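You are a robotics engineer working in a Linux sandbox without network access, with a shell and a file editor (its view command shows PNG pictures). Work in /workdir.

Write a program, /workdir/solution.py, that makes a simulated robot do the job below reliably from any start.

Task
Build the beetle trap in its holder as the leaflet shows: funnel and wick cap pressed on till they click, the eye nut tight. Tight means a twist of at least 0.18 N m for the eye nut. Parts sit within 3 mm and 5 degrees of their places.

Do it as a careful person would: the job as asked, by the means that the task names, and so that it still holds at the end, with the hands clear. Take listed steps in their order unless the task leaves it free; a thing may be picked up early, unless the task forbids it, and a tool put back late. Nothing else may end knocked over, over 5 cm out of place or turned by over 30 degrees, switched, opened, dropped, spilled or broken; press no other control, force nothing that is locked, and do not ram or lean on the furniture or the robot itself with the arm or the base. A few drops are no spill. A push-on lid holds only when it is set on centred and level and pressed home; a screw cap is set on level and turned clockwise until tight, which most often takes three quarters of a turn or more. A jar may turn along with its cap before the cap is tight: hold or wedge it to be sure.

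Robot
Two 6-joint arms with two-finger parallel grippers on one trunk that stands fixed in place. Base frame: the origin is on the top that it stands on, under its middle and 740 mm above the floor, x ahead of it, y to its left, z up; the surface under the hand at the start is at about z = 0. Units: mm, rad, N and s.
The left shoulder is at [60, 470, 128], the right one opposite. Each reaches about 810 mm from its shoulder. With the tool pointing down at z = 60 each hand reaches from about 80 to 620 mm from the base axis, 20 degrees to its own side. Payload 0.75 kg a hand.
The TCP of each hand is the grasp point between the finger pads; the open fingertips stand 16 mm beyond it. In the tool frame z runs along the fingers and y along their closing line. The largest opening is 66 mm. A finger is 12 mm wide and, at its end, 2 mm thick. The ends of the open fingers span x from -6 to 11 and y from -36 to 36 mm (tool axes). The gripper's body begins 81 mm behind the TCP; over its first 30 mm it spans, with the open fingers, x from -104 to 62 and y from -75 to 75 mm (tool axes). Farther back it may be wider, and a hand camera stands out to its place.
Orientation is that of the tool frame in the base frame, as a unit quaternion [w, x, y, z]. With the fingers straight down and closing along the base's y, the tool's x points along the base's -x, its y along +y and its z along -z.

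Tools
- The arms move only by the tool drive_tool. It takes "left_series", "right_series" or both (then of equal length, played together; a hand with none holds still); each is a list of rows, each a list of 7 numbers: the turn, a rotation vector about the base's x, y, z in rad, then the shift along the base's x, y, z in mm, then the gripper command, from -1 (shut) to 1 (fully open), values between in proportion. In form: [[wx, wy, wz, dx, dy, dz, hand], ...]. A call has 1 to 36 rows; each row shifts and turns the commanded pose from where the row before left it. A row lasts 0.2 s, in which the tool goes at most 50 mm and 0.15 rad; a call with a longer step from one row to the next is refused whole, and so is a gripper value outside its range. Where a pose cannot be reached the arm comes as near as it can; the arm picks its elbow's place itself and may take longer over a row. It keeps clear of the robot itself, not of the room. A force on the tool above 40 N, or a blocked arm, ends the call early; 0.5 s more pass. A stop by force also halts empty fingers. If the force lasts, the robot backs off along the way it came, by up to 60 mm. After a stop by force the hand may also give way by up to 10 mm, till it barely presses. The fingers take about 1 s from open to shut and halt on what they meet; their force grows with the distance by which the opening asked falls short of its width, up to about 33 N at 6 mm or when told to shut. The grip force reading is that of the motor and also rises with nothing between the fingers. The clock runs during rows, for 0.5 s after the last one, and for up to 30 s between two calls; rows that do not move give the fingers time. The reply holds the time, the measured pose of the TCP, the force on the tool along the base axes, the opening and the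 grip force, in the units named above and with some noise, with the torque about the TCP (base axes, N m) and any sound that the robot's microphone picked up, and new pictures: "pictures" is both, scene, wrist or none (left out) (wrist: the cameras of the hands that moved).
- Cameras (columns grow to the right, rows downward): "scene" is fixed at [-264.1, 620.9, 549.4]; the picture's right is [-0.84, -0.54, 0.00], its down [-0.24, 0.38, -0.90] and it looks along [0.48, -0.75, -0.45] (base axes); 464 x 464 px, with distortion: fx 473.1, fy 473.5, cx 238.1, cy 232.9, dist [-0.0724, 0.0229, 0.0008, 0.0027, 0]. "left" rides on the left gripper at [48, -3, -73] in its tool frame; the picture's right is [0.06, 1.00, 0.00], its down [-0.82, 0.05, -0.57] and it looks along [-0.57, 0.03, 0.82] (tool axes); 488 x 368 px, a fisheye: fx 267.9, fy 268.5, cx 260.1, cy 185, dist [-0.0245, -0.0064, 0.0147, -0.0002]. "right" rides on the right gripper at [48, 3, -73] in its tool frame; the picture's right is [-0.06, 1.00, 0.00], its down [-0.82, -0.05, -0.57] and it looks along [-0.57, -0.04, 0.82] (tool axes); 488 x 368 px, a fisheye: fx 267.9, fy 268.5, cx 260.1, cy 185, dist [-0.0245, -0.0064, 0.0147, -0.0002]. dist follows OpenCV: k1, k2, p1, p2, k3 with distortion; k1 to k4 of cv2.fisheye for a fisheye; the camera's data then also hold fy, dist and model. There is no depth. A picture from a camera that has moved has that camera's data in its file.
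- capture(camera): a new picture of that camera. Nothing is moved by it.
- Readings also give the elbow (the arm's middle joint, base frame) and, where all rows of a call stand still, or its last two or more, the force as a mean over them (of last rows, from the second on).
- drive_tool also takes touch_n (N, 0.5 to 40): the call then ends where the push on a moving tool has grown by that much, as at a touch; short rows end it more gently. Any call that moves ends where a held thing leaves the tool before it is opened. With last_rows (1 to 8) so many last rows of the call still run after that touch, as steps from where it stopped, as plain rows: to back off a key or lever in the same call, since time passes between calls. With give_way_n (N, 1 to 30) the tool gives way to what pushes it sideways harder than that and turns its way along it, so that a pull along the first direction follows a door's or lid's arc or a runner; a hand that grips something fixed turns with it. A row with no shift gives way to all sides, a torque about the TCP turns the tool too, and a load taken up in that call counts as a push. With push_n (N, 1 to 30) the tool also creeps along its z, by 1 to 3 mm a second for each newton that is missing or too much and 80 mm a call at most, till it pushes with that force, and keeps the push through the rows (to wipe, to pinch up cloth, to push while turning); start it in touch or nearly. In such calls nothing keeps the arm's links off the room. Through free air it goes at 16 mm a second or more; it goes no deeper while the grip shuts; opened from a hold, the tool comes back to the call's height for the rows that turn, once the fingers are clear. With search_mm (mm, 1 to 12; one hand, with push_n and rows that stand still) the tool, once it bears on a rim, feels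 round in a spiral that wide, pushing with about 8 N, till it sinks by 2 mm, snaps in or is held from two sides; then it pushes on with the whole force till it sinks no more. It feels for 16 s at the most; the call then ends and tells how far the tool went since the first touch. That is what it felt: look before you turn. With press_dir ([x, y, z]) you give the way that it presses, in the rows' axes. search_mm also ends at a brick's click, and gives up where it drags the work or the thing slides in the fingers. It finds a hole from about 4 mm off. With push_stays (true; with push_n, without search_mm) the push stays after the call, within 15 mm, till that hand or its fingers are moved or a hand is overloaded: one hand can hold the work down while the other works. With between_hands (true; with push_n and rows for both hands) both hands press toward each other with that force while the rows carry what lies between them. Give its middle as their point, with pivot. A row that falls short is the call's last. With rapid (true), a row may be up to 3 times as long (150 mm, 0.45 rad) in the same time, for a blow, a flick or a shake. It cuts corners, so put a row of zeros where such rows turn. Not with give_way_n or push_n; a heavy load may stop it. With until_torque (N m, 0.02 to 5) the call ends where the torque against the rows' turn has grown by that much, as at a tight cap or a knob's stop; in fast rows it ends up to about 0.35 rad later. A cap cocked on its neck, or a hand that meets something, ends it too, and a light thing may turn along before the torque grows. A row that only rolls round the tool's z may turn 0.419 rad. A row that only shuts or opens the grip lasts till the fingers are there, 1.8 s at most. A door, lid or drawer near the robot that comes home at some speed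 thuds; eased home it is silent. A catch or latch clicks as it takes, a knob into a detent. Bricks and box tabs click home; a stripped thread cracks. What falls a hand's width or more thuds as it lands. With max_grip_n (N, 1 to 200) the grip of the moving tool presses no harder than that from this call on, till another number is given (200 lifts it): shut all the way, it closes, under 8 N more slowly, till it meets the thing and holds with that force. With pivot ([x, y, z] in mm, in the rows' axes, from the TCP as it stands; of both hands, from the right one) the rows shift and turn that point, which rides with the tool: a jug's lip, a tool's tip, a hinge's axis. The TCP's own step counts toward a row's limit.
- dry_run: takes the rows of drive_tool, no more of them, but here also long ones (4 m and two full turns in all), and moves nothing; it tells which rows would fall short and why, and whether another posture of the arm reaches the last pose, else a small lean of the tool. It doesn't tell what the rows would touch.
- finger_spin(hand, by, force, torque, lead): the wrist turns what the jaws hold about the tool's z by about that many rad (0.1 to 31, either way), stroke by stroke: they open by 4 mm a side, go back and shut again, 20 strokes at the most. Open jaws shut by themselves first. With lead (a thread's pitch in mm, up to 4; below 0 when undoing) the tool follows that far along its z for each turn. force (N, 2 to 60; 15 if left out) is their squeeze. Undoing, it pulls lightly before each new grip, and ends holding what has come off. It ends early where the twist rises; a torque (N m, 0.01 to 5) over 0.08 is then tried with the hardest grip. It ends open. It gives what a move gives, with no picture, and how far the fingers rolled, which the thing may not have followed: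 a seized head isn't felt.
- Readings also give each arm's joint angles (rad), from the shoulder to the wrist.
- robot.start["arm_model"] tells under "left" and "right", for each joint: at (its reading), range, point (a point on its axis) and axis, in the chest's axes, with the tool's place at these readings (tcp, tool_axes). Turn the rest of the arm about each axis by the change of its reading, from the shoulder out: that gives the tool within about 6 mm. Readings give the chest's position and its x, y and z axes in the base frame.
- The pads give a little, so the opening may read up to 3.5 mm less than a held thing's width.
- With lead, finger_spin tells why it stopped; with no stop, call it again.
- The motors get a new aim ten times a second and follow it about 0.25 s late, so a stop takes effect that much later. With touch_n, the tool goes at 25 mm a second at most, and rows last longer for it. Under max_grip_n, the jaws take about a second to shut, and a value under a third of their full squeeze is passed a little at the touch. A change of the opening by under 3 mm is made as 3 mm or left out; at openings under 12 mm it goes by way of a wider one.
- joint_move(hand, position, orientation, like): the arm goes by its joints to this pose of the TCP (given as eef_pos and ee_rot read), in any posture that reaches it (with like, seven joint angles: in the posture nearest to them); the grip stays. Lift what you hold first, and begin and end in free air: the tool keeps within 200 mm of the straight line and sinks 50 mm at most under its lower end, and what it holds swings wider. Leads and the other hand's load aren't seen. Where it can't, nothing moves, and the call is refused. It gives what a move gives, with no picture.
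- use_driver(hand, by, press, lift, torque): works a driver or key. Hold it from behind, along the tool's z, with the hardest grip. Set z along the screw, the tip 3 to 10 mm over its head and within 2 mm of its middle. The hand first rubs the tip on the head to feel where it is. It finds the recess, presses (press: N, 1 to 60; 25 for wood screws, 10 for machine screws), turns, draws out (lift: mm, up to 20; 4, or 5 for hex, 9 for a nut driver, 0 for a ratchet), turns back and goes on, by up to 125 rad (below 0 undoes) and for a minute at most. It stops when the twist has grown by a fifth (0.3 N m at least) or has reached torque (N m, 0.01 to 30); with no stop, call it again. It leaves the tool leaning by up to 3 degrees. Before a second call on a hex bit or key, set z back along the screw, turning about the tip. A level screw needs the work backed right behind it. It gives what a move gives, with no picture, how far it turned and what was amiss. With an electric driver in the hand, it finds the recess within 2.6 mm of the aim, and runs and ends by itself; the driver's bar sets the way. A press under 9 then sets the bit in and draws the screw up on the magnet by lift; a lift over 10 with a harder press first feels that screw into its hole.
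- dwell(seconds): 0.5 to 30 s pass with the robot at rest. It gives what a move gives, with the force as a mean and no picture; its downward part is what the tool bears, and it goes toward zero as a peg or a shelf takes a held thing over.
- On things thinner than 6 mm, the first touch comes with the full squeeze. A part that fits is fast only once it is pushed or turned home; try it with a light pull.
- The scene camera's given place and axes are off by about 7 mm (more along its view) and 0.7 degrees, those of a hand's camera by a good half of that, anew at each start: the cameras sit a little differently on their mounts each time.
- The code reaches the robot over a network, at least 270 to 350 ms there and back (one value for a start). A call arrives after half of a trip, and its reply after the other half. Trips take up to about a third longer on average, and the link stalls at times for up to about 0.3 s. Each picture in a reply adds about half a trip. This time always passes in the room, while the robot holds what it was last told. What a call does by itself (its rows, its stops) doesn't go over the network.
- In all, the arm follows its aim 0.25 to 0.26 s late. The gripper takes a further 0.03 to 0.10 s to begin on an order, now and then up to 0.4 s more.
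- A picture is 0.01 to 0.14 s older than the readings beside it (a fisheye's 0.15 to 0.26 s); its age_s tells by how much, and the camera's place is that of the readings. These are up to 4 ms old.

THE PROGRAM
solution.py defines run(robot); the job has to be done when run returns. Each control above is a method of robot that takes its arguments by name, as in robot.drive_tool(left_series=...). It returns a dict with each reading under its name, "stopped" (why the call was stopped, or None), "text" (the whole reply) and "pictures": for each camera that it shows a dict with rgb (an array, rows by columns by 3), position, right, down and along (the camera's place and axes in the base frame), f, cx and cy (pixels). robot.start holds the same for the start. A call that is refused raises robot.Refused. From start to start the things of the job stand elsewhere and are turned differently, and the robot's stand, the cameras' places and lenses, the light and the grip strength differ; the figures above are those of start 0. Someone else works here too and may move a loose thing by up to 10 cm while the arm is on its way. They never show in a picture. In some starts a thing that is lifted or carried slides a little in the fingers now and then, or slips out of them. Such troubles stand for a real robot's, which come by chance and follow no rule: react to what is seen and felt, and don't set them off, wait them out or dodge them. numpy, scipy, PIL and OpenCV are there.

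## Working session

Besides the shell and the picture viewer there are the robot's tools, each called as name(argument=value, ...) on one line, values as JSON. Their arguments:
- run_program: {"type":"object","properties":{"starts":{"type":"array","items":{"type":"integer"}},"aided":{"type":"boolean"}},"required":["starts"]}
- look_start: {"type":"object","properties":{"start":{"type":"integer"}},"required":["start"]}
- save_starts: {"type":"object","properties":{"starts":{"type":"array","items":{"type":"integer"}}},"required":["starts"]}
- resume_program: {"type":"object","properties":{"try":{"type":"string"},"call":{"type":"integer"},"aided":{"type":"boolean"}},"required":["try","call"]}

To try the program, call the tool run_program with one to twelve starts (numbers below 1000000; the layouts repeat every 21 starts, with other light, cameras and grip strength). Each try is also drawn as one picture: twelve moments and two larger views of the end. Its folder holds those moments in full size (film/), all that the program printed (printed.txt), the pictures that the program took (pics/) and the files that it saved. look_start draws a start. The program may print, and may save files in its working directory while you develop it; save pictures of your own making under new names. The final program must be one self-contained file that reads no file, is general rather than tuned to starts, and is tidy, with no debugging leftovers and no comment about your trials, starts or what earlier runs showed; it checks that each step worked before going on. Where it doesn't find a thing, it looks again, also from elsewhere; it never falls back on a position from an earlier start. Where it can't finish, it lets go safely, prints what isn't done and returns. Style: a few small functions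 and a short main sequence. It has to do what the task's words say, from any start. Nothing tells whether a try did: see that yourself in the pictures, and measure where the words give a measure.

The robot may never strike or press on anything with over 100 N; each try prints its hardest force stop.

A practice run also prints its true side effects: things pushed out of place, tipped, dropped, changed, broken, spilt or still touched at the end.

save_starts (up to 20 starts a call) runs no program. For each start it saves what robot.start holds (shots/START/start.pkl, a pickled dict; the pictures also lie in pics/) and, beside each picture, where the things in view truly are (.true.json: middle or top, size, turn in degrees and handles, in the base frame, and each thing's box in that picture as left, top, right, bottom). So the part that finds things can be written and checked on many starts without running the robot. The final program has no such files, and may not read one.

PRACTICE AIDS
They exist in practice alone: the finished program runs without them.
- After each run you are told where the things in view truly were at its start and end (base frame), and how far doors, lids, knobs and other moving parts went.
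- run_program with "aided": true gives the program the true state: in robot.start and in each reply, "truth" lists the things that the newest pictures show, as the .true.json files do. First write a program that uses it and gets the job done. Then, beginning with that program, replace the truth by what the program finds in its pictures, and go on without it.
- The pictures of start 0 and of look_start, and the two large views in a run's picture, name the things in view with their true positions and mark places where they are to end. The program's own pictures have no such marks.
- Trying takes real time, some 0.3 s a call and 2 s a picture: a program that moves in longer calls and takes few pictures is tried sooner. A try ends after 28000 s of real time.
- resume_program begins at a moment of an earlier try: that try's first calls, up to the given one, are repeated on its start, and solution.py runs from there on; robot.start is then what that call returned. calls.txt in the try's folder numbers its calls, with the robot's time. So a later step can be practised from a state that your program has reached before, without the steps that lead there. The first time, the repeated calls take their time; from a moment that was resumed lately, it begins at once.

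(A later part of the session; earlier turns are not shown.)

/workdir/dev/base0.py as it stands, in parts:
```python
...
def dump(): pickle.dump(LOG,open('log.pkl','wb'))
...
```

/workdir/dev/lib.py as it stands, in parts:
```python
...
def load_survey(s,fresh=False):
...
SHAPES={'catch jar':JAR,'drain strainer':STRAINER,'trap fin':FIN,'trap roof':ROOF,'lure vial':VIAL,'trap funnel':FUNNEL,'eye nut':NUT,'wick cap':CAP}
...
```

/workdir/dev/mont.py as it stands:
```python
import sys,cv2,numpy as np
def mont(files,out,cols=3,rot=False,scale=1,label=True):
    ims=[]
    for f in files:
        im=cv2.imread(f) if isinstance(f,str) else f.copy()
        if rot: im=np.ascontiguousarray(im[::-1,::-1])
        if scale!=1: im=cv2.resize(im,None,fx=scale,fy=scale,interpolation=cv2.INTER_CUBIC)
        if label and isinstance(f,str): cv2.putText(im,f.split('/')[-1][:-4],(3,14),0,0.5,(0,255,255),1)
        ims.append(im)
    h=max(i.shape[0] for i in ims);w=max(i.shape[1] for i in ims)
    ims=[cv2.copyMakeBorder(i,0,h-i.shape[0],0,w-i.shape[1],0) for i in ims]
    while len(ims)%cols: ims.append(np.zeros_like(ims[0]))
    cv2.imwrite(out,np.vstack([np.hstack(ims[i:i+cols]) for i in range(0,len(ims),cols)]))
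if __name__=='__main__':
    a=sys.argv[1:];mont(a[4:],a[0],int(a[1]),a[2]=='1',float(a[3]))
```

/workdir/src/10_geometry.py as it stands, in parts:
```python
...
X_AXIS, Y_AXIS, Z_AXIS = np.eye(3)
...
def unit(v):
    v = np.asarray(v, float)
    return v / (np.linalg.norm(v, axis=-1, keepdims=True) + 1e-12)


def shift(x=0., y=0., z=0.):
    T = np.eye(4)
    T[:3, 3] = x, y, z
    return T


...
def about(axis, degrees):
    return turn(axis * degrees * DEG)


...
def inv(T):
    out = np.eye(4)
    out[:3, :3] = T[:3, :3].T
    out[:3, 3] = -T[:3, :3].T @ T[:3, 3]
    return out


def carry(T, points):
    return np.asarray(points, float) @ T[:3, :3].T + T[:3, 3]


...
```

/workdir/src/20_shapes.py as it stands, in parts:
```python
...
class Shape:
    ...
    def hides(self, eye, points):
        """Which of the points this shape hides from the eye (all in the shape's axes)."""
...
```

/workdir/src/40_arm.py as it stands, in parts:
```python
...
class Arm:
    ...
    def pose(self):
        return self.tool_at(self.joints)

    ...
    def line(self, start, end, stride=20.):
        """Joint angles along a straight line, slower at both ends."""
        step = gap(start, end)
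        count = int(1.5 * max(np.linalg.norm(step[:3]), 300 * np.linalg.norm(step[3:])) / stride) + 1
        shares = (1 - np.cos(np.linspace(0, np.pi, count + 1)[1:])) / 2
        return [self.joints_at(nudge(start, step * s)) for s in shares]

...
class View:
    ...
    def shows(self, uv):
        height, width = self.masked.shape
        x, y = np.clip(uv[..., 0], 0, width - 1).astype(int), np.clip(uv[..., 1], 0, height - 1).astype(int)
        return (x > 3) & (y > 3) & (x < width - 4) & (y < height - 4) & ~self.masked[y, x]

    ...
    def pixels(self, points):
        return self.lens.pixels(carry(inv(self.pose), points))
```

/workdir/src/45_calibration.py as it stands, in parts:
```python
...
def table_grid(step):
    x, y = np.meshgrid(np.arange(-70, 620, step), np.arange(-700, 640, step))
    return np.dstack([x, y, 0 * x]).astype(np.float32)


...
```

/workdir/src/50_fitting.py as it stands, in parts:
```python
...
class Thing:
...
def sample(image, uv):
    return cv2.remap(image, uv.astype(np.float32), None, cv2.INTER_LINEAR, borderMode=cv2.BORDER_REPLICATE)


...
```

```bash
cd /workdir; cat src/45_calibration.py src/50_fitting.py; cat dev/lib.py dev/xbase.py dev/s1.py
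```

```text
# ---------------------------------------------------------------- calibration on the table's grain

def table_grid(step):
    x, y = np.meshgrid(np.arange(-70, 620, step), np.arange(-700, 640, step))
    return np.dstack([x, y, 0 * x]).astype(np.float32)


def learn_looks(arm, views):
    """Find the wood's colour in this camera, and mask the fingers: they are dark in every view."""
    bright = np.percentile([v.rgb.max(2) for v in views], 70, axis=0)
    fingers = (bright < .62 * np.median(bright[:100, 100:])).astype(np.uint8)
    fingers = cv2.dilate(fingers, np.ones((9, 9), np.uint8)) > 0
    arm.wood = np.median(np.concatenate([v.chroma[~fingers] for v in views if v.pose[2, 2] < -.9]), 0)
    for view in views:
        view.masked = fingers


def grain_map(view, grid):
    """The wood grain as seen from straight above, and where this view shows it."""
    wood = (abs(view.chroma - view.arm.wood - [.02, -.03]) < [.11, .15]).all(2) & ~view.masked
    wood = cv2.morphologyEx(wood.astype(np.uint8), cv2.MORPH_CLOSE, np.ones((3, 3), np.uint8))
    wood = cv2.erode(wood, np.ones((5, 5), np.uint8), borderValue=0)
    uv = view.pixels(grid).astype(np.float32)
    near = ((grid - view.pose[:3, 3]) ** 2).sum(2) < 700 * view.pose[2, 3]
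    shown = (cv2.remap(wood, uv, None, cv2.INTER_NEAREST) * near).astype(np.float32)
    grey = cv2.remap(view.log[..., :2].mean(2), uv, None, cv2.INTER_LINEAR) * shown
    fine, coarse = (cv2.GaussianBlur(grey, (0, 0), s) / (cv2.GaussianBlur(shown, (0, 0), s) + 1e-6)
                    for s in (.8, 3.5))
    return np.clip(fine - coarse, -.04, .04) * shown, shown


def match_patch(patch, window):
    """Offset of a patch from the middle of a window and that offset's weights, or None."""
    score = cv2.matchTemplate(window, patch, cv2.TM_CCOEFF_NORMED)
    _, best, _, (x, y) = cv2.minMaxLoc(score)
    if best < .45 or min(x, y) < 1 or max(x, y) > len(score) - 2:
        return None
    s = score[y - 1:y + 2, x - 1:x + 2].astype(float)
    twist = (s[0, 2] + s[2, 0] - s[2, 2] - s[0, 0]) / 4
    peak = np.array([[2 * best - s[1, 2] - s[1, 0], twist], [twist, 2 * best - s[2, 1] - s[0, 1]]])
    if np.linalg.eigvalsh(peak)[0] < .005:
        return None
    offset = np.linalg.solve(peak, [s[1, 2] - s[1, 0], s[2, 1] - s[0, 1]]) / 2 + [x, y] - len(score) // 2
    return offset, np.linalg.cholesky(peak * 10 / (1.02 - best)).T


def grain_ties(views, step, reach, half=18):
    """Spots of the table seen in two views: the views' numbers, both rays, and weights."""
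    grid, pad, ties = table_grid(step), half + reach, []
    maps, shown = zip(*(grain_map(view, grid) for view in views))
    full = [cv2.blur(s, (2 * half + 1,) * 2)[pad:-pad:half + 4, pad:-pad:half + 4] > .7 for s in shown]
    for i, j in itertools.combinations(range(len(views)), 2):
        for a, b in np.argwhere(full[i] & full[j]) * (half + 4) + pad:
            match = match_patch(maps[i][a - half:a + half + 1, b - half:b + half + 1],
                                maps[j][a - pad:a + pad + 1, b - pad:b + pad + 1])
            if match:
                rays = [carry(inv(views[i].pose), grid[a, b]),
                        carry(inv(views[j].pose), grid[a, b] + [*match[0] * step, 0])]
                ties.append(((i, j), rays, match[1] / step))
    return [np.array(column) for column in zip(*ties)]


def tie_misfit(views, pairs, rays, weights):
    """How far apart the rays of each tie meet the table, and how that changes with the views' poses."""
    poses = np.array([view.pose for view in views])[pairs]
    d = np.einsum("nkij,nkj->nki", poses[..., :3, :3], rays)
    d *= (-poses[..., 2, 3] / d[..., 2])[..., None]
    spots = poses[..., :2, 3] + d[..., :2]
    along = np.concatenate([np.broadcast_to(np.eye(2), (len(d), 2, 2, 2)), -d[..., :2, None] / d[..., 2:, None]], 3)
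    slopes = weights[:, None] @ np.concatenate([along, np.cross(d[:, :, None], along)], 3)
    J, n = np.zeros((len(d), 2, len(views), 6)), np.arange(len(d))
    J[n, :, pairs[:, 0]], J[n, :, pairs[:, 1]] = slopes[:, 0], -slopes[:, 1]
    return np.einsum("nij,nj->ni", weights, spots[:, 0] - spots[:, 1]), J.reshape(2 * len(d), -1)


def apply_errors(arms, views, errors):
    """Hand out the arms' and the views' errors; returns how the views' poses change with them."""
    n = len(ERROR_SIZES)
    slopes = np.eye(6 * len(views), len(errors), 2 * n).reshape(len(views), 6, -1)
    for k, view in enumerate(views):
        own = slice(n * arms.index(view.arm), n * arms.index(view.arm) + n)
        view.arm.errors = errors[own]
        pose = view.pose_for(errors[own])
        view.pose = nudge(pose, errors[2 * n + 6 * k:][:6])
        slopes[k, :, own] = np.array([gap(pose, view.pose_for(errors[own] + d)) for d in np.eye(n) * 1e-4]).T * 1e4
    return slopes.reshape(6 * len(views), -1)


def calibrate(arms, views):
    """Find the errors of the readings that make all views of the table's grain agree."""
    for arm in arms:
        learn_looks(arm, [view for view in views if view.arm is arm])
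    sizes = np.r_[ERROR_SIZES, ERROR_SIZES, np.tile([.2] * 3 + [.001] * 3, len(views))]
    x = np.zeros(len(sizes))
    for step, reach, widths in ((2.5, 22, [20, 15, 10, 7, 5, 4, 3, 2, 2]), (2, 8, [5, 4, 3, 2, 1.5, 1.5]),
                                (1.25, 4, [2, 1.5, 1, 1, 1])):
        ties = grain_ties(views, step, reach)
        for width in widths:
            B = apply_errors(arms, views, x * sizes) * sizes
            misfit, J = tie_misfit(views, *ties)
            weighted = J.T * np.repeat(.5 / (1 + (misfit ** 2).sum(1) / width ** 2) ** 2, 2)
            x -= np.linalg.solve(B.T @ (weighted @ J) @ B + np.eye(len(x)), B.T @ (weighted @ misfit.ravel()) + x)
        apply_errors(arms, views, x * sizes)
    if np.median(np.linalg.norm(misfit, axis=1)) > 1.5:
        raise Trouble("the views of the table do not agree")


# ---------------------------------------------------------------- fitting shapes to pictures

class Thing:
    def __init__(self, name, shape, colour=None, pose=None):
        self.name, self.shape, self.colour, self.pose = name, shape, colour, pose

    @property
    def middle(self):
        return carry(self.pose, self.shape.middle)

    def hides(self, eye, points):
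        local = inv(self.pose)
        return self.shape.hides(carry(local, eye), carry(local, points))


def sample(image, uv):
    return cv2.remap(image, uv.astype(np.float32), None, cv2.INTER_LINEAR, borderMode=cv2.BORDER_REPLICATE)


def seen_edges(view, thing, others):
    """The thing's edge samples in plain sight: points, pixels, outward normals there, and shares."""
    eye, shape, R = view.pose[:3, 3], thing.shape, thing.pose[:3, :3]
    k = shape.outline(carry(inv(thing.pose), eye))
    points = carry(thing.pose, shape.points[k])
    free = view.shows(view.pixels(points))
    for other in others:
        if other is not thing and free.any():
            free[free] = ~other.hides(eye, points[free])
    k, points = k[free], points[free]
    uv = view.pixels(points)
    normals = unit(view.pixels(points + .1 * shape.tangents[k] @ R.T) - uv)[:, ::-1] * [1, -1]
    outward = view.pixels(points + .1 * shape.sides[k].sum(1) @ R.T) - uv
    return points, uv, normals * np.where((normals * outward).sum(1) < 0, -1, 1)[:, None], shape.share[k]


def find_edges(view, colour, uv, normals, reach):
    """Offset of the likeliest edge along each normal, and how clear it is."""
    s = np.arange(-reach - 1, reach + 1.1, .5)
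    across = uv[:, None] + normals[:, None] * s[:, None]
    along = (normals[:, ::-1] * [1, -1])[:, None]
    profile = sum(sample(view.tones, across + along * a) for a in (-1, 0, 1)) / 3
    slope = np.linalg.norm(profile[:, 2:] - profile[:, :-2], axis=2)
    before, here, after = slope[:, :-2], slope[:, 1:-1], slope[:, 2:]
    inside = sample(view.likeness(colour), across[:, 2:-2] - 1.7 * normals[:, None])
    clear = np.clip((here - .12) / .45, 0, 1) * (here >= before) * (here >= after) * (.25 + .75 * inside)
    best = np.arange(len(uv)), (clear * np.exp(-1.4 * (s[2:-2] / reach) ** 2)).argmax(1)
    fine = .25 * (before - after)[best] / np.minimum((before + after - 2 * here)[best], -1e-6)
    return s[2:-2][best[1]] + np.clip(fine, -.5, .5), clear[best]


def edge_equations(view, thing, others, reach):
    """Edge offsets, their weights, and how they change as the thing and as the camera move."""
    points, uv, normals, share = seen_edges(view, thing, others)
    if not len(points):
        return None
    offsets, clear = find_edges(view, thing.colour, uv, normals, reach)
    g = np.array([((view.pixels(points + .01 * d) - uv) * normals).sum(1) * 100 for d in np.eye(3)]).T
    return (offsets, clear * share, np.c_[g, np.cross(points - thing.middle, g)],
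            -np.c_[g, np.cross(points - view.pose[:3, 3], g)], share)


def refine(slacks, views, others=(), reaches=(6, 5, 4, 3, 2, 2), view_slack=(.4, .1)):
    """Move things till their edges lie on the pictures' edges; returns the share that does, for each.

    slacks holds for each thing how far it is likely to be off: across and up (mm), tilt and turn (degrees).
    """
    things, homes = list(slacks), [view.pose for view in views]
    sizes = np.concatenate([[a, a, up, tilt * DEG, tilt * DEG, yaw * DEG] for a, up, tilt, yaw in slacks.values()]
                           + [np.repeat([view_slack[0], view_slack[1] * DEG], 3)] * len(views))
    moved = np.zeros(len(sizes))
    for reach in reaches:
        blocks, support = [], np.zeros((len(things), 2))
        for (j, view), (i, thing) in itertools.product(enumerate(views, len(things)), enumerate(things)):
            found = edge_equations(view, thing, [*things, *others, *view.hands], reach)
            if found:
                J = np.zeros((len(found[0]), len(sizes)))
                J[:, 6 * i:6 * i + 6], J[:, 6 * j:6 * j + 6] = found[2:4]
                blocks.append((found[0], found[1], J))
                support[i] += found[1] @ np.exp(-found[0] ** 2 / 1.5), found[4].sum()
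        if not blocks:
            break
        offsets, weights, J = (np.concatenate(column) for column in zip(*blocks))
        step = np.zeros(len(sizes))
        for width in np.array([1, .7, .5, .35, .3]) * reach:
            weighted = J.T * (2 * weights / (1 + ((offsets - J @ step) / width) ** 2) ** 2)
            step = np.linalg.solve(weighted @ J + np.diag(sizes ** -2), weighted @ offsets - moved / sizes ** 2)
        moved += step
        for thing, own in zip(things, step.reshape(-1, 6)):
            thing.pose = nudge(thing.pose @ shift(*thing.shape.middle), own) @ shift(*-thing.shape.middle)
        for view, own in zip(views, step.reshape(-1, 6)[len(things):]):
            view.pose = nudge(view.pose, own)
    for view, home in zip(views, homes):
        view.pose = home
    return dict(zip(things, support[:, 0] / (support[:, 1] + 5)))
"""offline loading of the sources and of recorded runs"""
import pickle,sys,time,glob,os
sys.path.insert(0,'/workdir/dev')
from mont import mont
for f in sorted(glob.glob('/workdir/src/*.py')):exec(compile(open(f).read(),f,'exec'))
np.set_printoptions(precision=2,suppress=True,linewidth=170)
class FakeRobot:
    def __init__(s,start):s.start=start
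def load_survey(s,fresh=False):
    L=pickle.load(open(f'/workdir/data/s{s}/log.pkl','rb'));r=FakeRobot(pickle.load(open(f'/workdir/data/s{s}/start.pkl','rb')))
    arms=[Arm(r,'left'),Arm(r,'right')];views=[View(arms[l['side']=='right'],l['reply']['pictures'][l['side']]) for l in L]
    f=f'/workdir/data/calib{s}.pkl'
    if fresh or not os.path.exists(f):
        calibrate(arms,views);pickle.dump(([a.errors for a in arms],[v.pose for v in views]),open(f,'wb'))
    else:
        E,P=pickle.load(open(f,'rb'))
        for a,e in zip(arms,E):a.errors=e;learn_looks(a,[v for v in views if v.arm is a])
        for v,p in zip(views,P):v.pose=p
    truth={}
    for l in L:
        for t in l['reply'].get('truth',[]):truth[(t['name'],tuple(t['centre']) if t['name']=='trap fin' else 0)]=t
    return arms,views,list(truth.values())
SHAPES={'catch jar':JAR,'drain strainer':STRAINER,'trap fin':FIN,'trap roof':ROOF,'lure vial':VIAL,'trap funnel':FUNNEL,'eye nut':NUT,'wick cap':CAP}
def overlay(v,things,size=400,half=None,others=(),label='',draw=True):
    uv=[seen_edges(v,t,[*things,*others,*v.hands])[1] for t in things];al=np.vstack(uv)
    if not len(al):al=v.pixels(things[0].middle)[None]
    if half==0:al=uv[0] if len(uv[0]) else al
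    c=(al.max(0)+al.min(0))/2;h=half or (al.max(0)-al.min(0)).max()*.55+6
    s=size/(2*h)*(-1 if v.pose[2,1]>0 else 1);M=np.array([[s,0,size/2-s*c[0]],[0,s,size/2-s*c[1]]])
    im=cv2.warpAffine(np.ascontiguousarray(v.rgb[...,::-1]),M,(size,size),flags=cv2.INTER_CUBIC);im=(255*(im/255.)**.75).astype(np.uint8)
    for u,col in zip(uv,itertools.cycle([(255,255,0),(0,255,0),(0,255,255),(255,128,128)])):
        for p in (u@M[:,:2].T+M[:,2])[:9999*draw]:cv2.circle(im,tuple(int(x*8) for x in p),6,col,-1,cv2.LINE_AA,3)
    cv2.putText(im,str(label),(3,14),0,.45,(0,255,255),1);return im
import pickle
np.set_printoptions(precision=1,suppress=True,linewidth=170)
DOWN=np.diag([-1.,1,-1,1]);LOG=[]
def setup(robot,s):
    arms=[Arm(robot,'left'),Arm(robot,'right')]
    for a,e in zip(arms,pickle.load(open(f'/workdir/data/calib{s}.pkl','rb'))[0]):a.errors=e
    return arms
def go(a,T,line=False,stride=20,fix=1):
    q=a.joints_at(T)
    if (q<LOWEST).any() or (q>HIGHEST).any():print('limit',a.side,T[:3,3],q/DEG);return False
    a.play(a.line(a.pose,T,stride) if line else a.swing(a.joints,q))
    e=gap(T,a.pose)
    for _ in range(fix):
        if np.linalg.norm(gap(T,a.pose)[:3])>1.5:a.play(a.line(a.pose,T,5))
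    print(a.side,T[:3,3],e*[1,1,1,57,57,57],gap(T,a.pose)*[1,1,1,57,57,57],a.stopped or '')
    return True
def aimed(arm,eye,target,up=Z_AXIS,off=22):
    T=frame(up,np.subtract(target,eye),eye)@about(Y_AXIS,off)
    return T@shift(*-arm.camera_in_tool()[:3,3])
def snap(a,arms,tag=''):
    v=a.look();LOG.append(dict(tag=tag,side=a.side,rgb=v.rgb,pose=v.pose,tools={b.side:b.pose for b in arms},widths={b.side:b.width for b in arms}));pickle.dump(LOG,open('views.pkl','wb'))
import pickle
def camera_pose(picture):
    return frame(picture["right"], picture["along"], picture["position"])
SURVEY = {"right": [(85, -40, 115, -40, 95, -110), (85, -20, 105, -30, 105, -90), (70, 10, 75, -30, 75, -125), (55, 15, 55, -30, 120, -115),
 (25, -20, 110, -40, 85, -75), (-10, 0, 75, -20, 110, -120), (-30, -30, 115, 40, 95, 65), (-30, 10, 65, 20, 105, 145), (-40, -45, 125, 15, 60, 145),
 (30, 25, 45, 35, 110, 130), (55, 25, 45, 35, 100, 85), (80, -30, 115, -35, 100, 95), (65, -40, 115, 35, 85, 50), (60, -15, 100, 30, 105, 35)],
 "left": [(-25, -25, 110, -35, 95, -35), (-25, -15, 105, -35, 65, -120), (-45, 10, 75, -35, 80, -150), (-35, 10, 70, -40, 120, -100), (-55, 20, 50, -25, 115, -60),
 (-105, -20, 110, 40, 105, -75), (-105, -40, 120, 35, 75, 145), (-70, 10, 70, 35, 85, 80), (-65, 25, 40, 20, 110, 110), (-55, 20, 55, 35, 115, 140), (30, -45, 120, -30, 85, 85)]}
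LOG=[]
class A:
    def __init__(s,robot,side):
        s.r,s.side=robot,side;s.sh=np.array([60,470 if side=='left' else -470,128.]);s.last=robot.start;s.aim=read_pose(s.last,side);s.g=1
    def goq(s,q):
        q0=joints_for(s.sh,s.aim);n=1
        while True:
            P=[links(s.sh,q0+(q-q0)*t)[3] for t in np.linspace(0,1,n+1)];G=np.array([gap(a,b) for a,b in zip(P,P[1:])])
            if np.linalg.norm(G[:,:3],axis=1).max()<45 and np.linalg.norm(G[:,3:],axis=1).max()<.14:break
            n+=1
        rows=[[*map(float,np.r_[g[3:],g[:3]]),s.g] for g in G]+[[0]*6+[s.g]]*2
        while rows:s.last=s.r.drive_tool(**{s.side+'_series':rows[:36]});rows=rows[36:]
        s.aim=P[-1];s.q0=q0
        if s.last['stopped']:print(s.side,q/DEG,s.last['stopped'])
    def go(s,T):s.goq(joints_for(s.sh,T))
    def snap(s,tag=''):
        r=s.r.capture(camera=s.side)
        LOG.append(dict(tag=tag,side=s.side,reply=dict(r),aim=s.aim,q0=s.q0,last={k:v for k,v in s.last.items() if k!='pictures'}))
def run(robot):
    L,R=A(robot,'left'),A(robot,'right')
    for a,sg in((L,1),(R,-1)):
        T=a.aim.copy();T[2,3]=max(T[2,3],275);a.go(T)
    R.goq(np.array([0,-40,115,0,95,0])*DEG)
    for a in(L,R):
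        for q in SURVEY[a.side]:a.goq(np.array(q)*DEG);a.snap()
    pickle.dump(LOG,open('log.pkl','wb'))
    pickle.dump(robot.start,open('start.pkl','wb'))
```

View /workdir/start0/pics/000_scene.png

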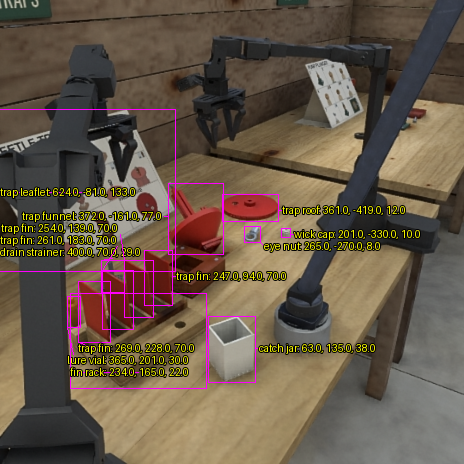

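```bash
cd /workdir; cat > dev/t1.py <<'E'
exec(open('/workdir/dev/lib.py').read())
s=int(sys.argv[1]);arms,views,truth=load_survey(s)
for t in truth:print(t)
mont([v.rgb[...,::-1] for v in views],5,.75) if 0 else None
E
python dev/t1.py 0; cat dev/mont.py; ls shots/0; cat shots/0/pics/*scene.true.json | head -50
```

```text
{'name': 'catch jar', 'centre': [63.0, 135.0, 38.0], 'size': [54.0, 54.0, 75.0], 'yaw': 152.0, 'tilt': 0, 'foot_top_z': [0.0, 75.0]}
{'name': 'drain strainer', 'centre': [400.0, 70.0, 29.0], 'size': [45.0, 45.0, 58.0], 'yaw': 140.0, 'tilt': 0, 'foot_top_z': [0.0, 58.0]}
{'name': 'trap fin', 'centre': [269.0, 228.0, 70.0], 'size': [66.0, 3.0, 124.0], 'yaw': -9.0, 'tilt': 0, 'foot_top_z': [8.0, 132.0]}
{'name': 'trap fin', 'centre': [261.0, 183.0, 70.0], 'size': [66.0, 3.0, 124.0], 'yaw': -9.0, 'tilt': 0, 'foot_top_z': [8.0, 132.0]}
{'name': 'trap fin', 'centre': [254.0, 139.0, 70.0], 'size': [66.0, 3.0, 124.0], 'yaw': -9.0, 'tilt': 0, 'foot_top_z': [8.0, 132.0]}
{'name': 'trap fin', 'centre': [247.0, 94.0, 70.0], 'size': [66.0, 3.0, 124.0], 'yaw': -9.0, 'tilt': 0, 'foot_top_z': [8.0, 132.0]}
{'name': 'trap roof', 'centre': [361.0, -419.0, 12.0], 'size': [157.0, 157.0, 24.0], 'yaw': 63.0, 'tilt': 0, 'foot_top_z': [0.0, 24.0]}
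{'name': 'lure vial', 'centre': [365.0, 201.0, 30.0], 'size': [26.0, 26.0, 60.0], 'yaw': -74.0, 'tilt': 0, 'foot_top_z': [0.0, 60.0]}
{'name': 'trap funnel', 'centre': [372.0, -161.0, 77.0], 'size': [136.0, 136.0, 198.0], 'yaw': 162.0, 'tilt': 54, 'foot_top_z': [-36.0, 190.0]}
{'name': 'eye nut', 'centre': [265.0, -270.0, 8.0], 'size': [35.0, 20.0, 51.0], 'yaw': -174.0, 'tilt': 104, 'foot_top_z': [-8.0, 24.0]}
{'name': 'wick cap', 'centre': [201.0, -330.0, 10.0], 'size': [22.0, 22.0, 19.0], 'yaw': -147.0, 'tilt': 0, 'foot_top_z': [0.0, 19.0]}
{'name': 'fin rack', 'centre': [234.0, 165.0, 22.0], 'size': [190.0, 140.0, 44.0], 'yaw': -99.0, 'tilt': 0, 'foot_top_z': [0.0, 44.0]}
{'name': 'trap leaflet', 'centre': [624.0, -81.0, 133.0], 'size': [420.0, 193.0, 265.0], 'yaw': -90.0, 'tilt': 0, 'foot_top_z': [0.0, 265.0]}
import sys,cv2,numpy as np
def mont(files,out,cols=3,rot=False,scale=1,label=True):
    ims=[]
    for f in files:
        im=cv2.imread(f) if isinstance(f,str) else f.copy()
        if rot: im=np.ascontiguousarray(im[::-1,::-1])
        if scale!=1: im=cv2.resize(im,None,fx=scale,fy=scale,interpolation=cv2.INTER_CUBIC)
        if label and isinstance(f,str): cv2.putText(im,f.split('/')[-1][:-4],(3,14),0,0.5,(0,255,255),1)
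        ims.append(im)
    h=max(i.shape[0] for i in ims);w=max(i.shape[1] for i in ims)
    ims=[cv2.copyMakeBorder(i,0,h-i.shape[0],0,w-i.shape[1],0) for i in ims]
    while len(ims)%cols: ims.append(np.zeros_like(ims[0]))
    cv2.imwrite(out,np.vstack([np.hstack(ims[i:i+cols]) for i in range(0,len(ims),cols)]))
if __name__=='__main__':
    a=sys.argv[1:];mont(a[4:],a[0],int(a[1]),a[2]=='1',float(a[3]))
pics
start.pkl
{"time_s": 0.0, "things": [{"name": "catch jar", "centre": [63.0, 135.0, 38.0], "size": [54.0, 54.0, 75.0], "yaw": 152.0, "tilt": 0, "foot_top_z": [0.0, 75.0], "box": [208, 316, 255, 382]}, {"name": "drain strainer", "centre": [400.0, 70.0, 29.0], "size": [45.0, 45.0, 58.0], "yaw": 140.0, "tilt": 0, "foot_top_z": [0.0, 58.0], "box": [101, 260, 124, 292]}, {"name": "trap fin", "centre": [269.0, 228.0, 70.0], "size": [66.0, 3.0, 124.0], "yaw": -9.0, "tilt": 0, "foot_top_z": [8.0, 132.0], "box": [78, 281, 110, 342]}, {"name": "trap fin", "centre": [261.0, 183.0, 70.0], "size": [66.0, 3.0, 124.0], "yaw": -9.0, "tilt": 0, "foot_top_z": [8.0, 132.0], "box": [102, 270, 133, 329]}, {"name": "trap fin", "centre": [254.0, 139.0, 70.0], "size": [66.0, 3.0, 124.0], "yaw": -9.0, "tilt": 0, "foot_top_z": [8.0, 132.0], "box": [124, 260, 153, 317]}, {"name": "trap fin", "centre": [247.0, 94.0, 70.0], "size": [66.0, 3.0, 124.0], "yaw": -9.0, "tilt": 0, "foot_top_z": [8.0, 132.0], "box": [144, 250, 172, 305]}, {"name": "trap roof", "centre": [361.0, -419.0, 12.0], "size": [157.0, 157.0, 24.0], "yaw": 63.0, "tilt": 0, "foot_top_z": [0.0, 24.0], "box": [222, 194, 278, 221]}, {"name": "lure vial", "centre": [365.0, 201.0, 30.0], "size": [26.0, 26.0, 60.0], "yaw": -74.0, "tilt": 0, "foot_top_z": [0.0, 60.0], "box": [67, 296, 80, 327]}, {"name": "trap funnel", "centre": [372.0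, -161.0, 77.0], "size": [136.0, 136.0, 198.0], "yaw": 162.0, "tilt": 54, "foot_top_z": [-36.0, 190.0], "box": [168, 183, 223, 254]}, {"name": "eye nut", "centre": [265.0, -270.0, 8.0], "size": [35.0, 20.0, 51.0], "yaw": -174.0, "tilt": 104, "foot_top_z": [-8.0, 24.0], "box": [244, 226, 260, 242]}, {"name": "wick cap", "centre": [201.0, -330.0, 10.0], "size": [22.0, 22.0, 19.0], "yaw": -147.0, "tilt": 0, "foot_top_z": [0.0, 19.0], "box": [281, 228, 290, 237]}, {"name": "fin rack", "centre": [234.0, 165.0, 22.0], "size": [190.0, 140.0, 44.0], "yaw": -99.0, "tilt": 0, "foot_top_z": [0.0, 44.0], "box": [70, 293, 206, 388]}, {"name": "trap leaflet", "centre": [624.0, -81.0, 133.0], "size": [420.0, 193.0, 265.0], "yaw": -90.0, "tilt": 0, "foot_top_z": [0.0, 265.0], "box": [-5, 109, 175, 271]}]}
```

```bash
cd /workdir; cat dev/m2.py | head -30; cat > dev/t1.py <<'E'
exec(open('/workdir/dev/lib.py').read())
s=int(sys.argv[1]);arms,views,truth=load_survey(s)
mont([v.rgb[...,::-1] for v in views],'m.png',5,False,.7)
E
python dev/t1.py 0
```

```text
exec(open('/workdir/dev/m1.py').read().rsplit("\nif __name__",1)[0])
def funnel(pl=23.5,z1=7,fl=28,z2=12,r0=24,R=65,z3=50,z4=60,Ri=61,z5=51,po=10,g=2,zp=165,te=5,zt=178,st=3,H=198,f0=60,f1=68,fz=68,fg=2,fw=5):
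    return [lathe([(pl-2,0),(pl,0),(pl,z1),(fl,z1),(fl,z2),(pl-2,z2),(pl-2,0)],4),
      lathe([(r0,z2),(R,z3),(R,z4),(Ri,z4),(Ri,z5),(r0-3,z2+1),(r0,z2)],48),
      rod(te,22,zt,4),rod(st,zt,H,12)]+four(lambda Q:box(g,po,g,po,22,zp,Q))+four(lambda Q:box(f0,f1,fg,fw,z4,fz,Q))+four(lambda Q:box(f0,f1,-fw,-fg,z4,fz,Q))
def nut(r=10,h=19,R=14.5,t=3,zc=33.5,hr=3):
    a=np.arange(13)*np.pi/6
    return [lathe([(hr,5),(hr,0),(r,0),(r,h),(0,h)],24),lathe(np.c_[R+t*np.cos(a),t*np.sin(a)],24,shift(0,0,zc)@about(X_AXIS,90))]
import inspect
dfl=lambda f:{k:v.default for k,v in inspect.signature(f).parameters.items()}
if __name__=='__main__':
  T=shift(367,-160,77)@about(Z_AXIS,-8)@about(Y_AXIS,54)@shift(0,0,-99)
  idx=(8,9,10,11,12,13,14,15,16,17,6,7)
  par=dfl(funnel);V=[W[i] for i in idx];T=multi(funnel,par,T,V,range(6),(3,3,3,.1,.1,.1),8)
  par,T=fit(funnel,par,[k for k in par if k not in('H',)],T,V,range(6),(6,6,6,5,5,4,4,4,3,3,2,2),0)
  ims+=[overlay(W[i],[(Shape(funnel(**par)),T)],600) for i in(16,11,17,13,14)]
  T=shift(261,-269,8)@about(Z_AXIS,-174)@about(X_AXIS,104)@shift(0,0,-25.5)
  V=[W[i] for i in(5,6,7,9,10,12,13,17)];par=dfl(nut);T=multi(nut,par,T,V,range(6),(2,2,1,.05,.05,.05),12)
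  par,T=fit(nut,par,[k for k in par if k not in('zc',)],T,V,range(6),(3,3,3,2,2,2),0)
  ims.append(np.vstack([np.hstack([overlay(W[i],[(Shape(nut(**par)),T)],300) for i in r]) for r in((5,6),(7,10))]))
  mont(ims,'m.png',3)
```

View /workdir/m.png

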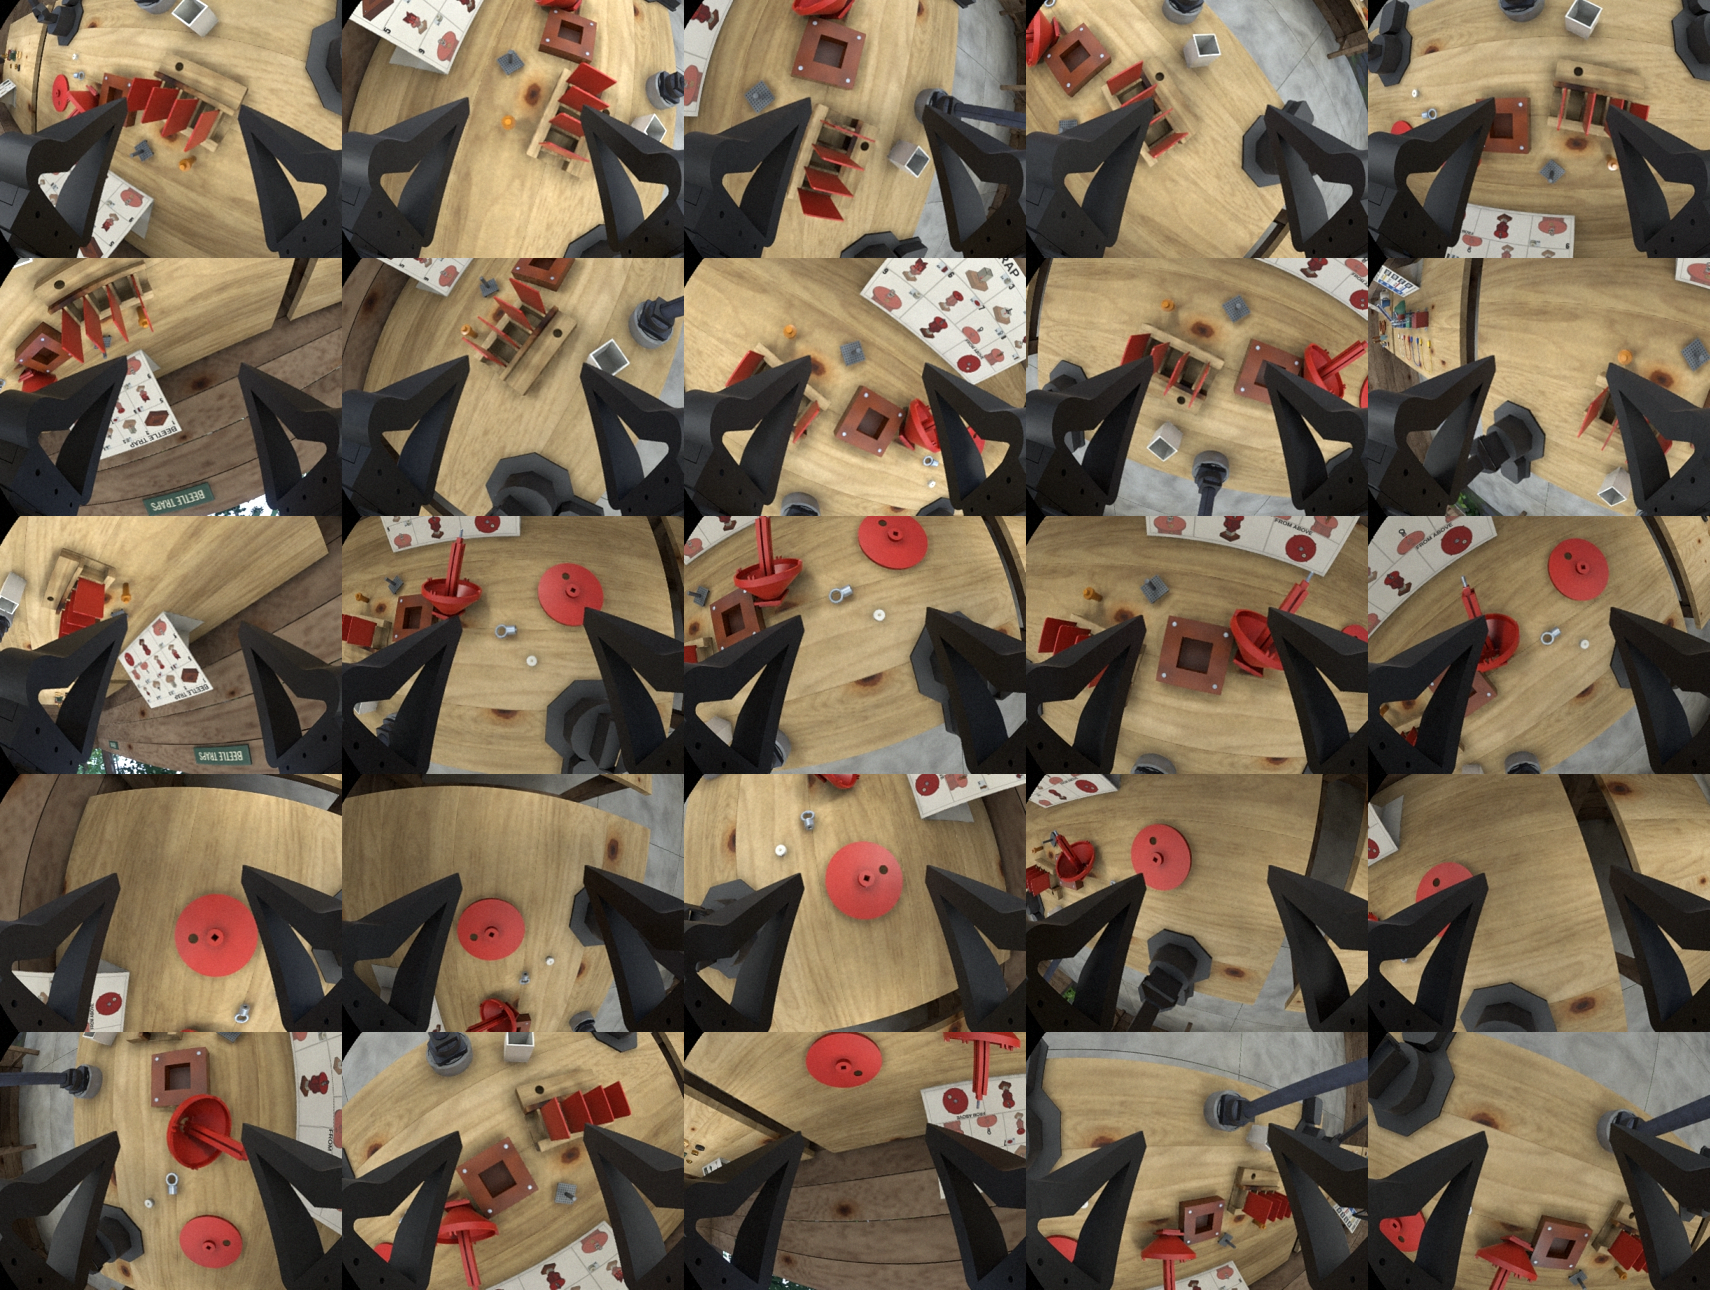

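```bash
cd /workdir; cat >> dev/lib.py <<'E'
def true_pose(t):
    n=t['name'];c=t['centre'];T=shift(*c)@about(Z_AXIS,t['yaw'])
    if n=='eye nut':return T@about(X_AXIS,t['tilt'])@shift(0,0,-25.5)
    if t['tilt']>2:return None
    return T@shift(0,0,-t['size'][2]/2)
E
cat > dev/t2.py <<'E'
exec(open('/workdir/dev/lib.py').read())
S={}
for s in range(21):
    arms,views,truth=load_survey(s)
    things=[Thing(t['name'],SHAPES[t['name']],pose=true_pose(t)) for t in truth if t['name'] in SHAPES and true_pose(t) is not None]
    if s==0:things.append(Thing('holder',HOLDER,pose=shift(289,-39,0)))
    for v in views:
        wood=(abs(v.chroma-v.arm.wood)<.06).all(2)&~v.masked
        lum=v.log.mean(2);ref=np.median(lum[wood]) if wood.sum()>500 else np.median(lum)
        F=np.dstack([v.chroma-v.arm.wood,lum-ref]).astype(np.float32)
        g=table_grid(12.).reshape(-1,3);uv=v.pixels(g);ok=v.shows(uv)&(np.linalg.norm(g-v.pose[:3,3],axis=1)<500)
        if ok.any():S.setdefault('table',[]).append(np.c_[sample(F,uv[ok][None])[0],np.full(ok.sum(),s)])
        for th in things:
            eye=carry(inv(th.pose),v.pose[:3,3]);sh=th.shape
            if np.linalg.norm(eye)>520:continue
            k=np.nonzero((unit(eye-sh.skin)*sh.skin_facing).sum(1)>.3)[0]
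            k=k[~sh.hides(eye,sh.skin[k]+.1*sh.skin_facing[k])]
            P=carry(th.pose,sh.skin[k]);uv=v.pixels(P);ok=v.shows(uv)
            for o in things:
                if o is not th and ok.any():ok[ok]=~o.hides(v.pose[:3,3],P[ok])
            if ok.sum()>3:S.setdefault(th.name,[]).append(np.c_[sample(F,uv[ok][None])[0],np.full(ok.sum(),s)])
S={k:np.vstack(v) for k,v in S.items()};pickle.dump(S,open('data/colours.pkl','wb'))
ims=[]
for k,a in S.items():
    print(k,len(a),np.percentile(a[:,:3],[10,25,50,75,90],axis=0).T.round(2).tolist())
    for i,j,r in((0,1,[[-1,2],[-1.5,1]]),(1,2,[[-1.5,1],[-2.5,1]])):
        H=np.histogram2d(a[:,i],a[:,j],150,r)[0].T[::-1];H=(255*(H/H.max())**.35).astype(np.uint8);im=cv2.resize(cv2.applyColorMap(H,cv2.COLORMAP_JET),(300,300),interpolation=0)
        for x in np.arange(-3,3,.5):
            u=int((x-r[0][0])/(r[0][1]-r[0][0])*300);cv2.line(im,(u,0),(u,300),(255,255,255) if x==0 else (90,90,90),1)
            u=300-int((x-r[1][0])/(r[1][1]-r[1][0])*300);cv2.line(im,(0,u),(300,u),(255,255,255) if x==0 else (90,90,90),1)
        cv2.putText(im,k,(3,14),0,.5,(0,255,255),1);ims.append(im)
mont(ims,'m.png',6)
E
time python dev/t2.py
```

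```text
table 688772 [[-0.11, -0.02, 0.0, 0.03, 0.29], [-0.05, -0.03, -0.01, 0.03, 0.23], [-0.66, -0.23, -0.03, 0.09, 0.24]]
catch jar 304789 [[-0.15, -0.14, -0.12, -0.08, -0.04], [0.14, 0.18, 0.22, 0.24, 0.26], [-0.6, -0.36, -0.06, 0.17, 0.33]]
drain strainer 136727 [[-0.19, -0.18, -0.15, -0.1, -0.03], [0.08, 0.22, 0.29, 0.32, 0.34], [-0.64, -0.51, -0.36, -0.19, -0.01]]
trap fin 421080 [[0.11, 0.55, 0.85, 1.01, 1.12], [-0.11, -0.08, -0.05, -0.01, 0.04], [-1.25, -1.13, -0.95, -0.71, -0.39]]
lure vial 120101 [[0.05, 0.13, 0.21, 0.28, 0.32], [-0.66, -0.51, -0.29, -0.11, -0.04], [-0.85, -0.65, -0.38, -0.14, 0.02]]
holder 25491 [[0.14, 0.25, 0.32, 0.41, 0.57], [-0.16, -0.07, 0.03, 0.12, 0.18], [-1.37, -0.93, -0.61, -0.41, -0.3]]
trap roof 516044 [[0.44, 0.58, 0.75, 0.91, 0.99], [0.1, 0.19, 0.22, 0.25, 0.27], [-0.62, -0.5, -0.35, -0.18, -0.08]]
eye nut 95995 [[-0.21, -0.18, -0.13, -0.06, 0.0], [0.03, 0.14, 0.26, 0.33, 0.36], [-0.41, -0.21, -0.02, 0.2, 0.36]]
wick cap 48653 [[-0.17, -0.15, -0.12, -0.04, 0.01], [0.03, 0.12, 0.22, 0.26, 0.28], [-0.38, -0.07, 0.23, 0.41, 0.5]]
trap funnel 39188 [[0.57, 0.84, 1.09, 1.23, 1.34], [-0.01, 0.04, 0.12, 0.2, 0.25], [-1.45, -1.23, -0.94, -0.64, -0.3]]
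real	0m22.061s
user	0m29.790s
sys	0m0.705s
```

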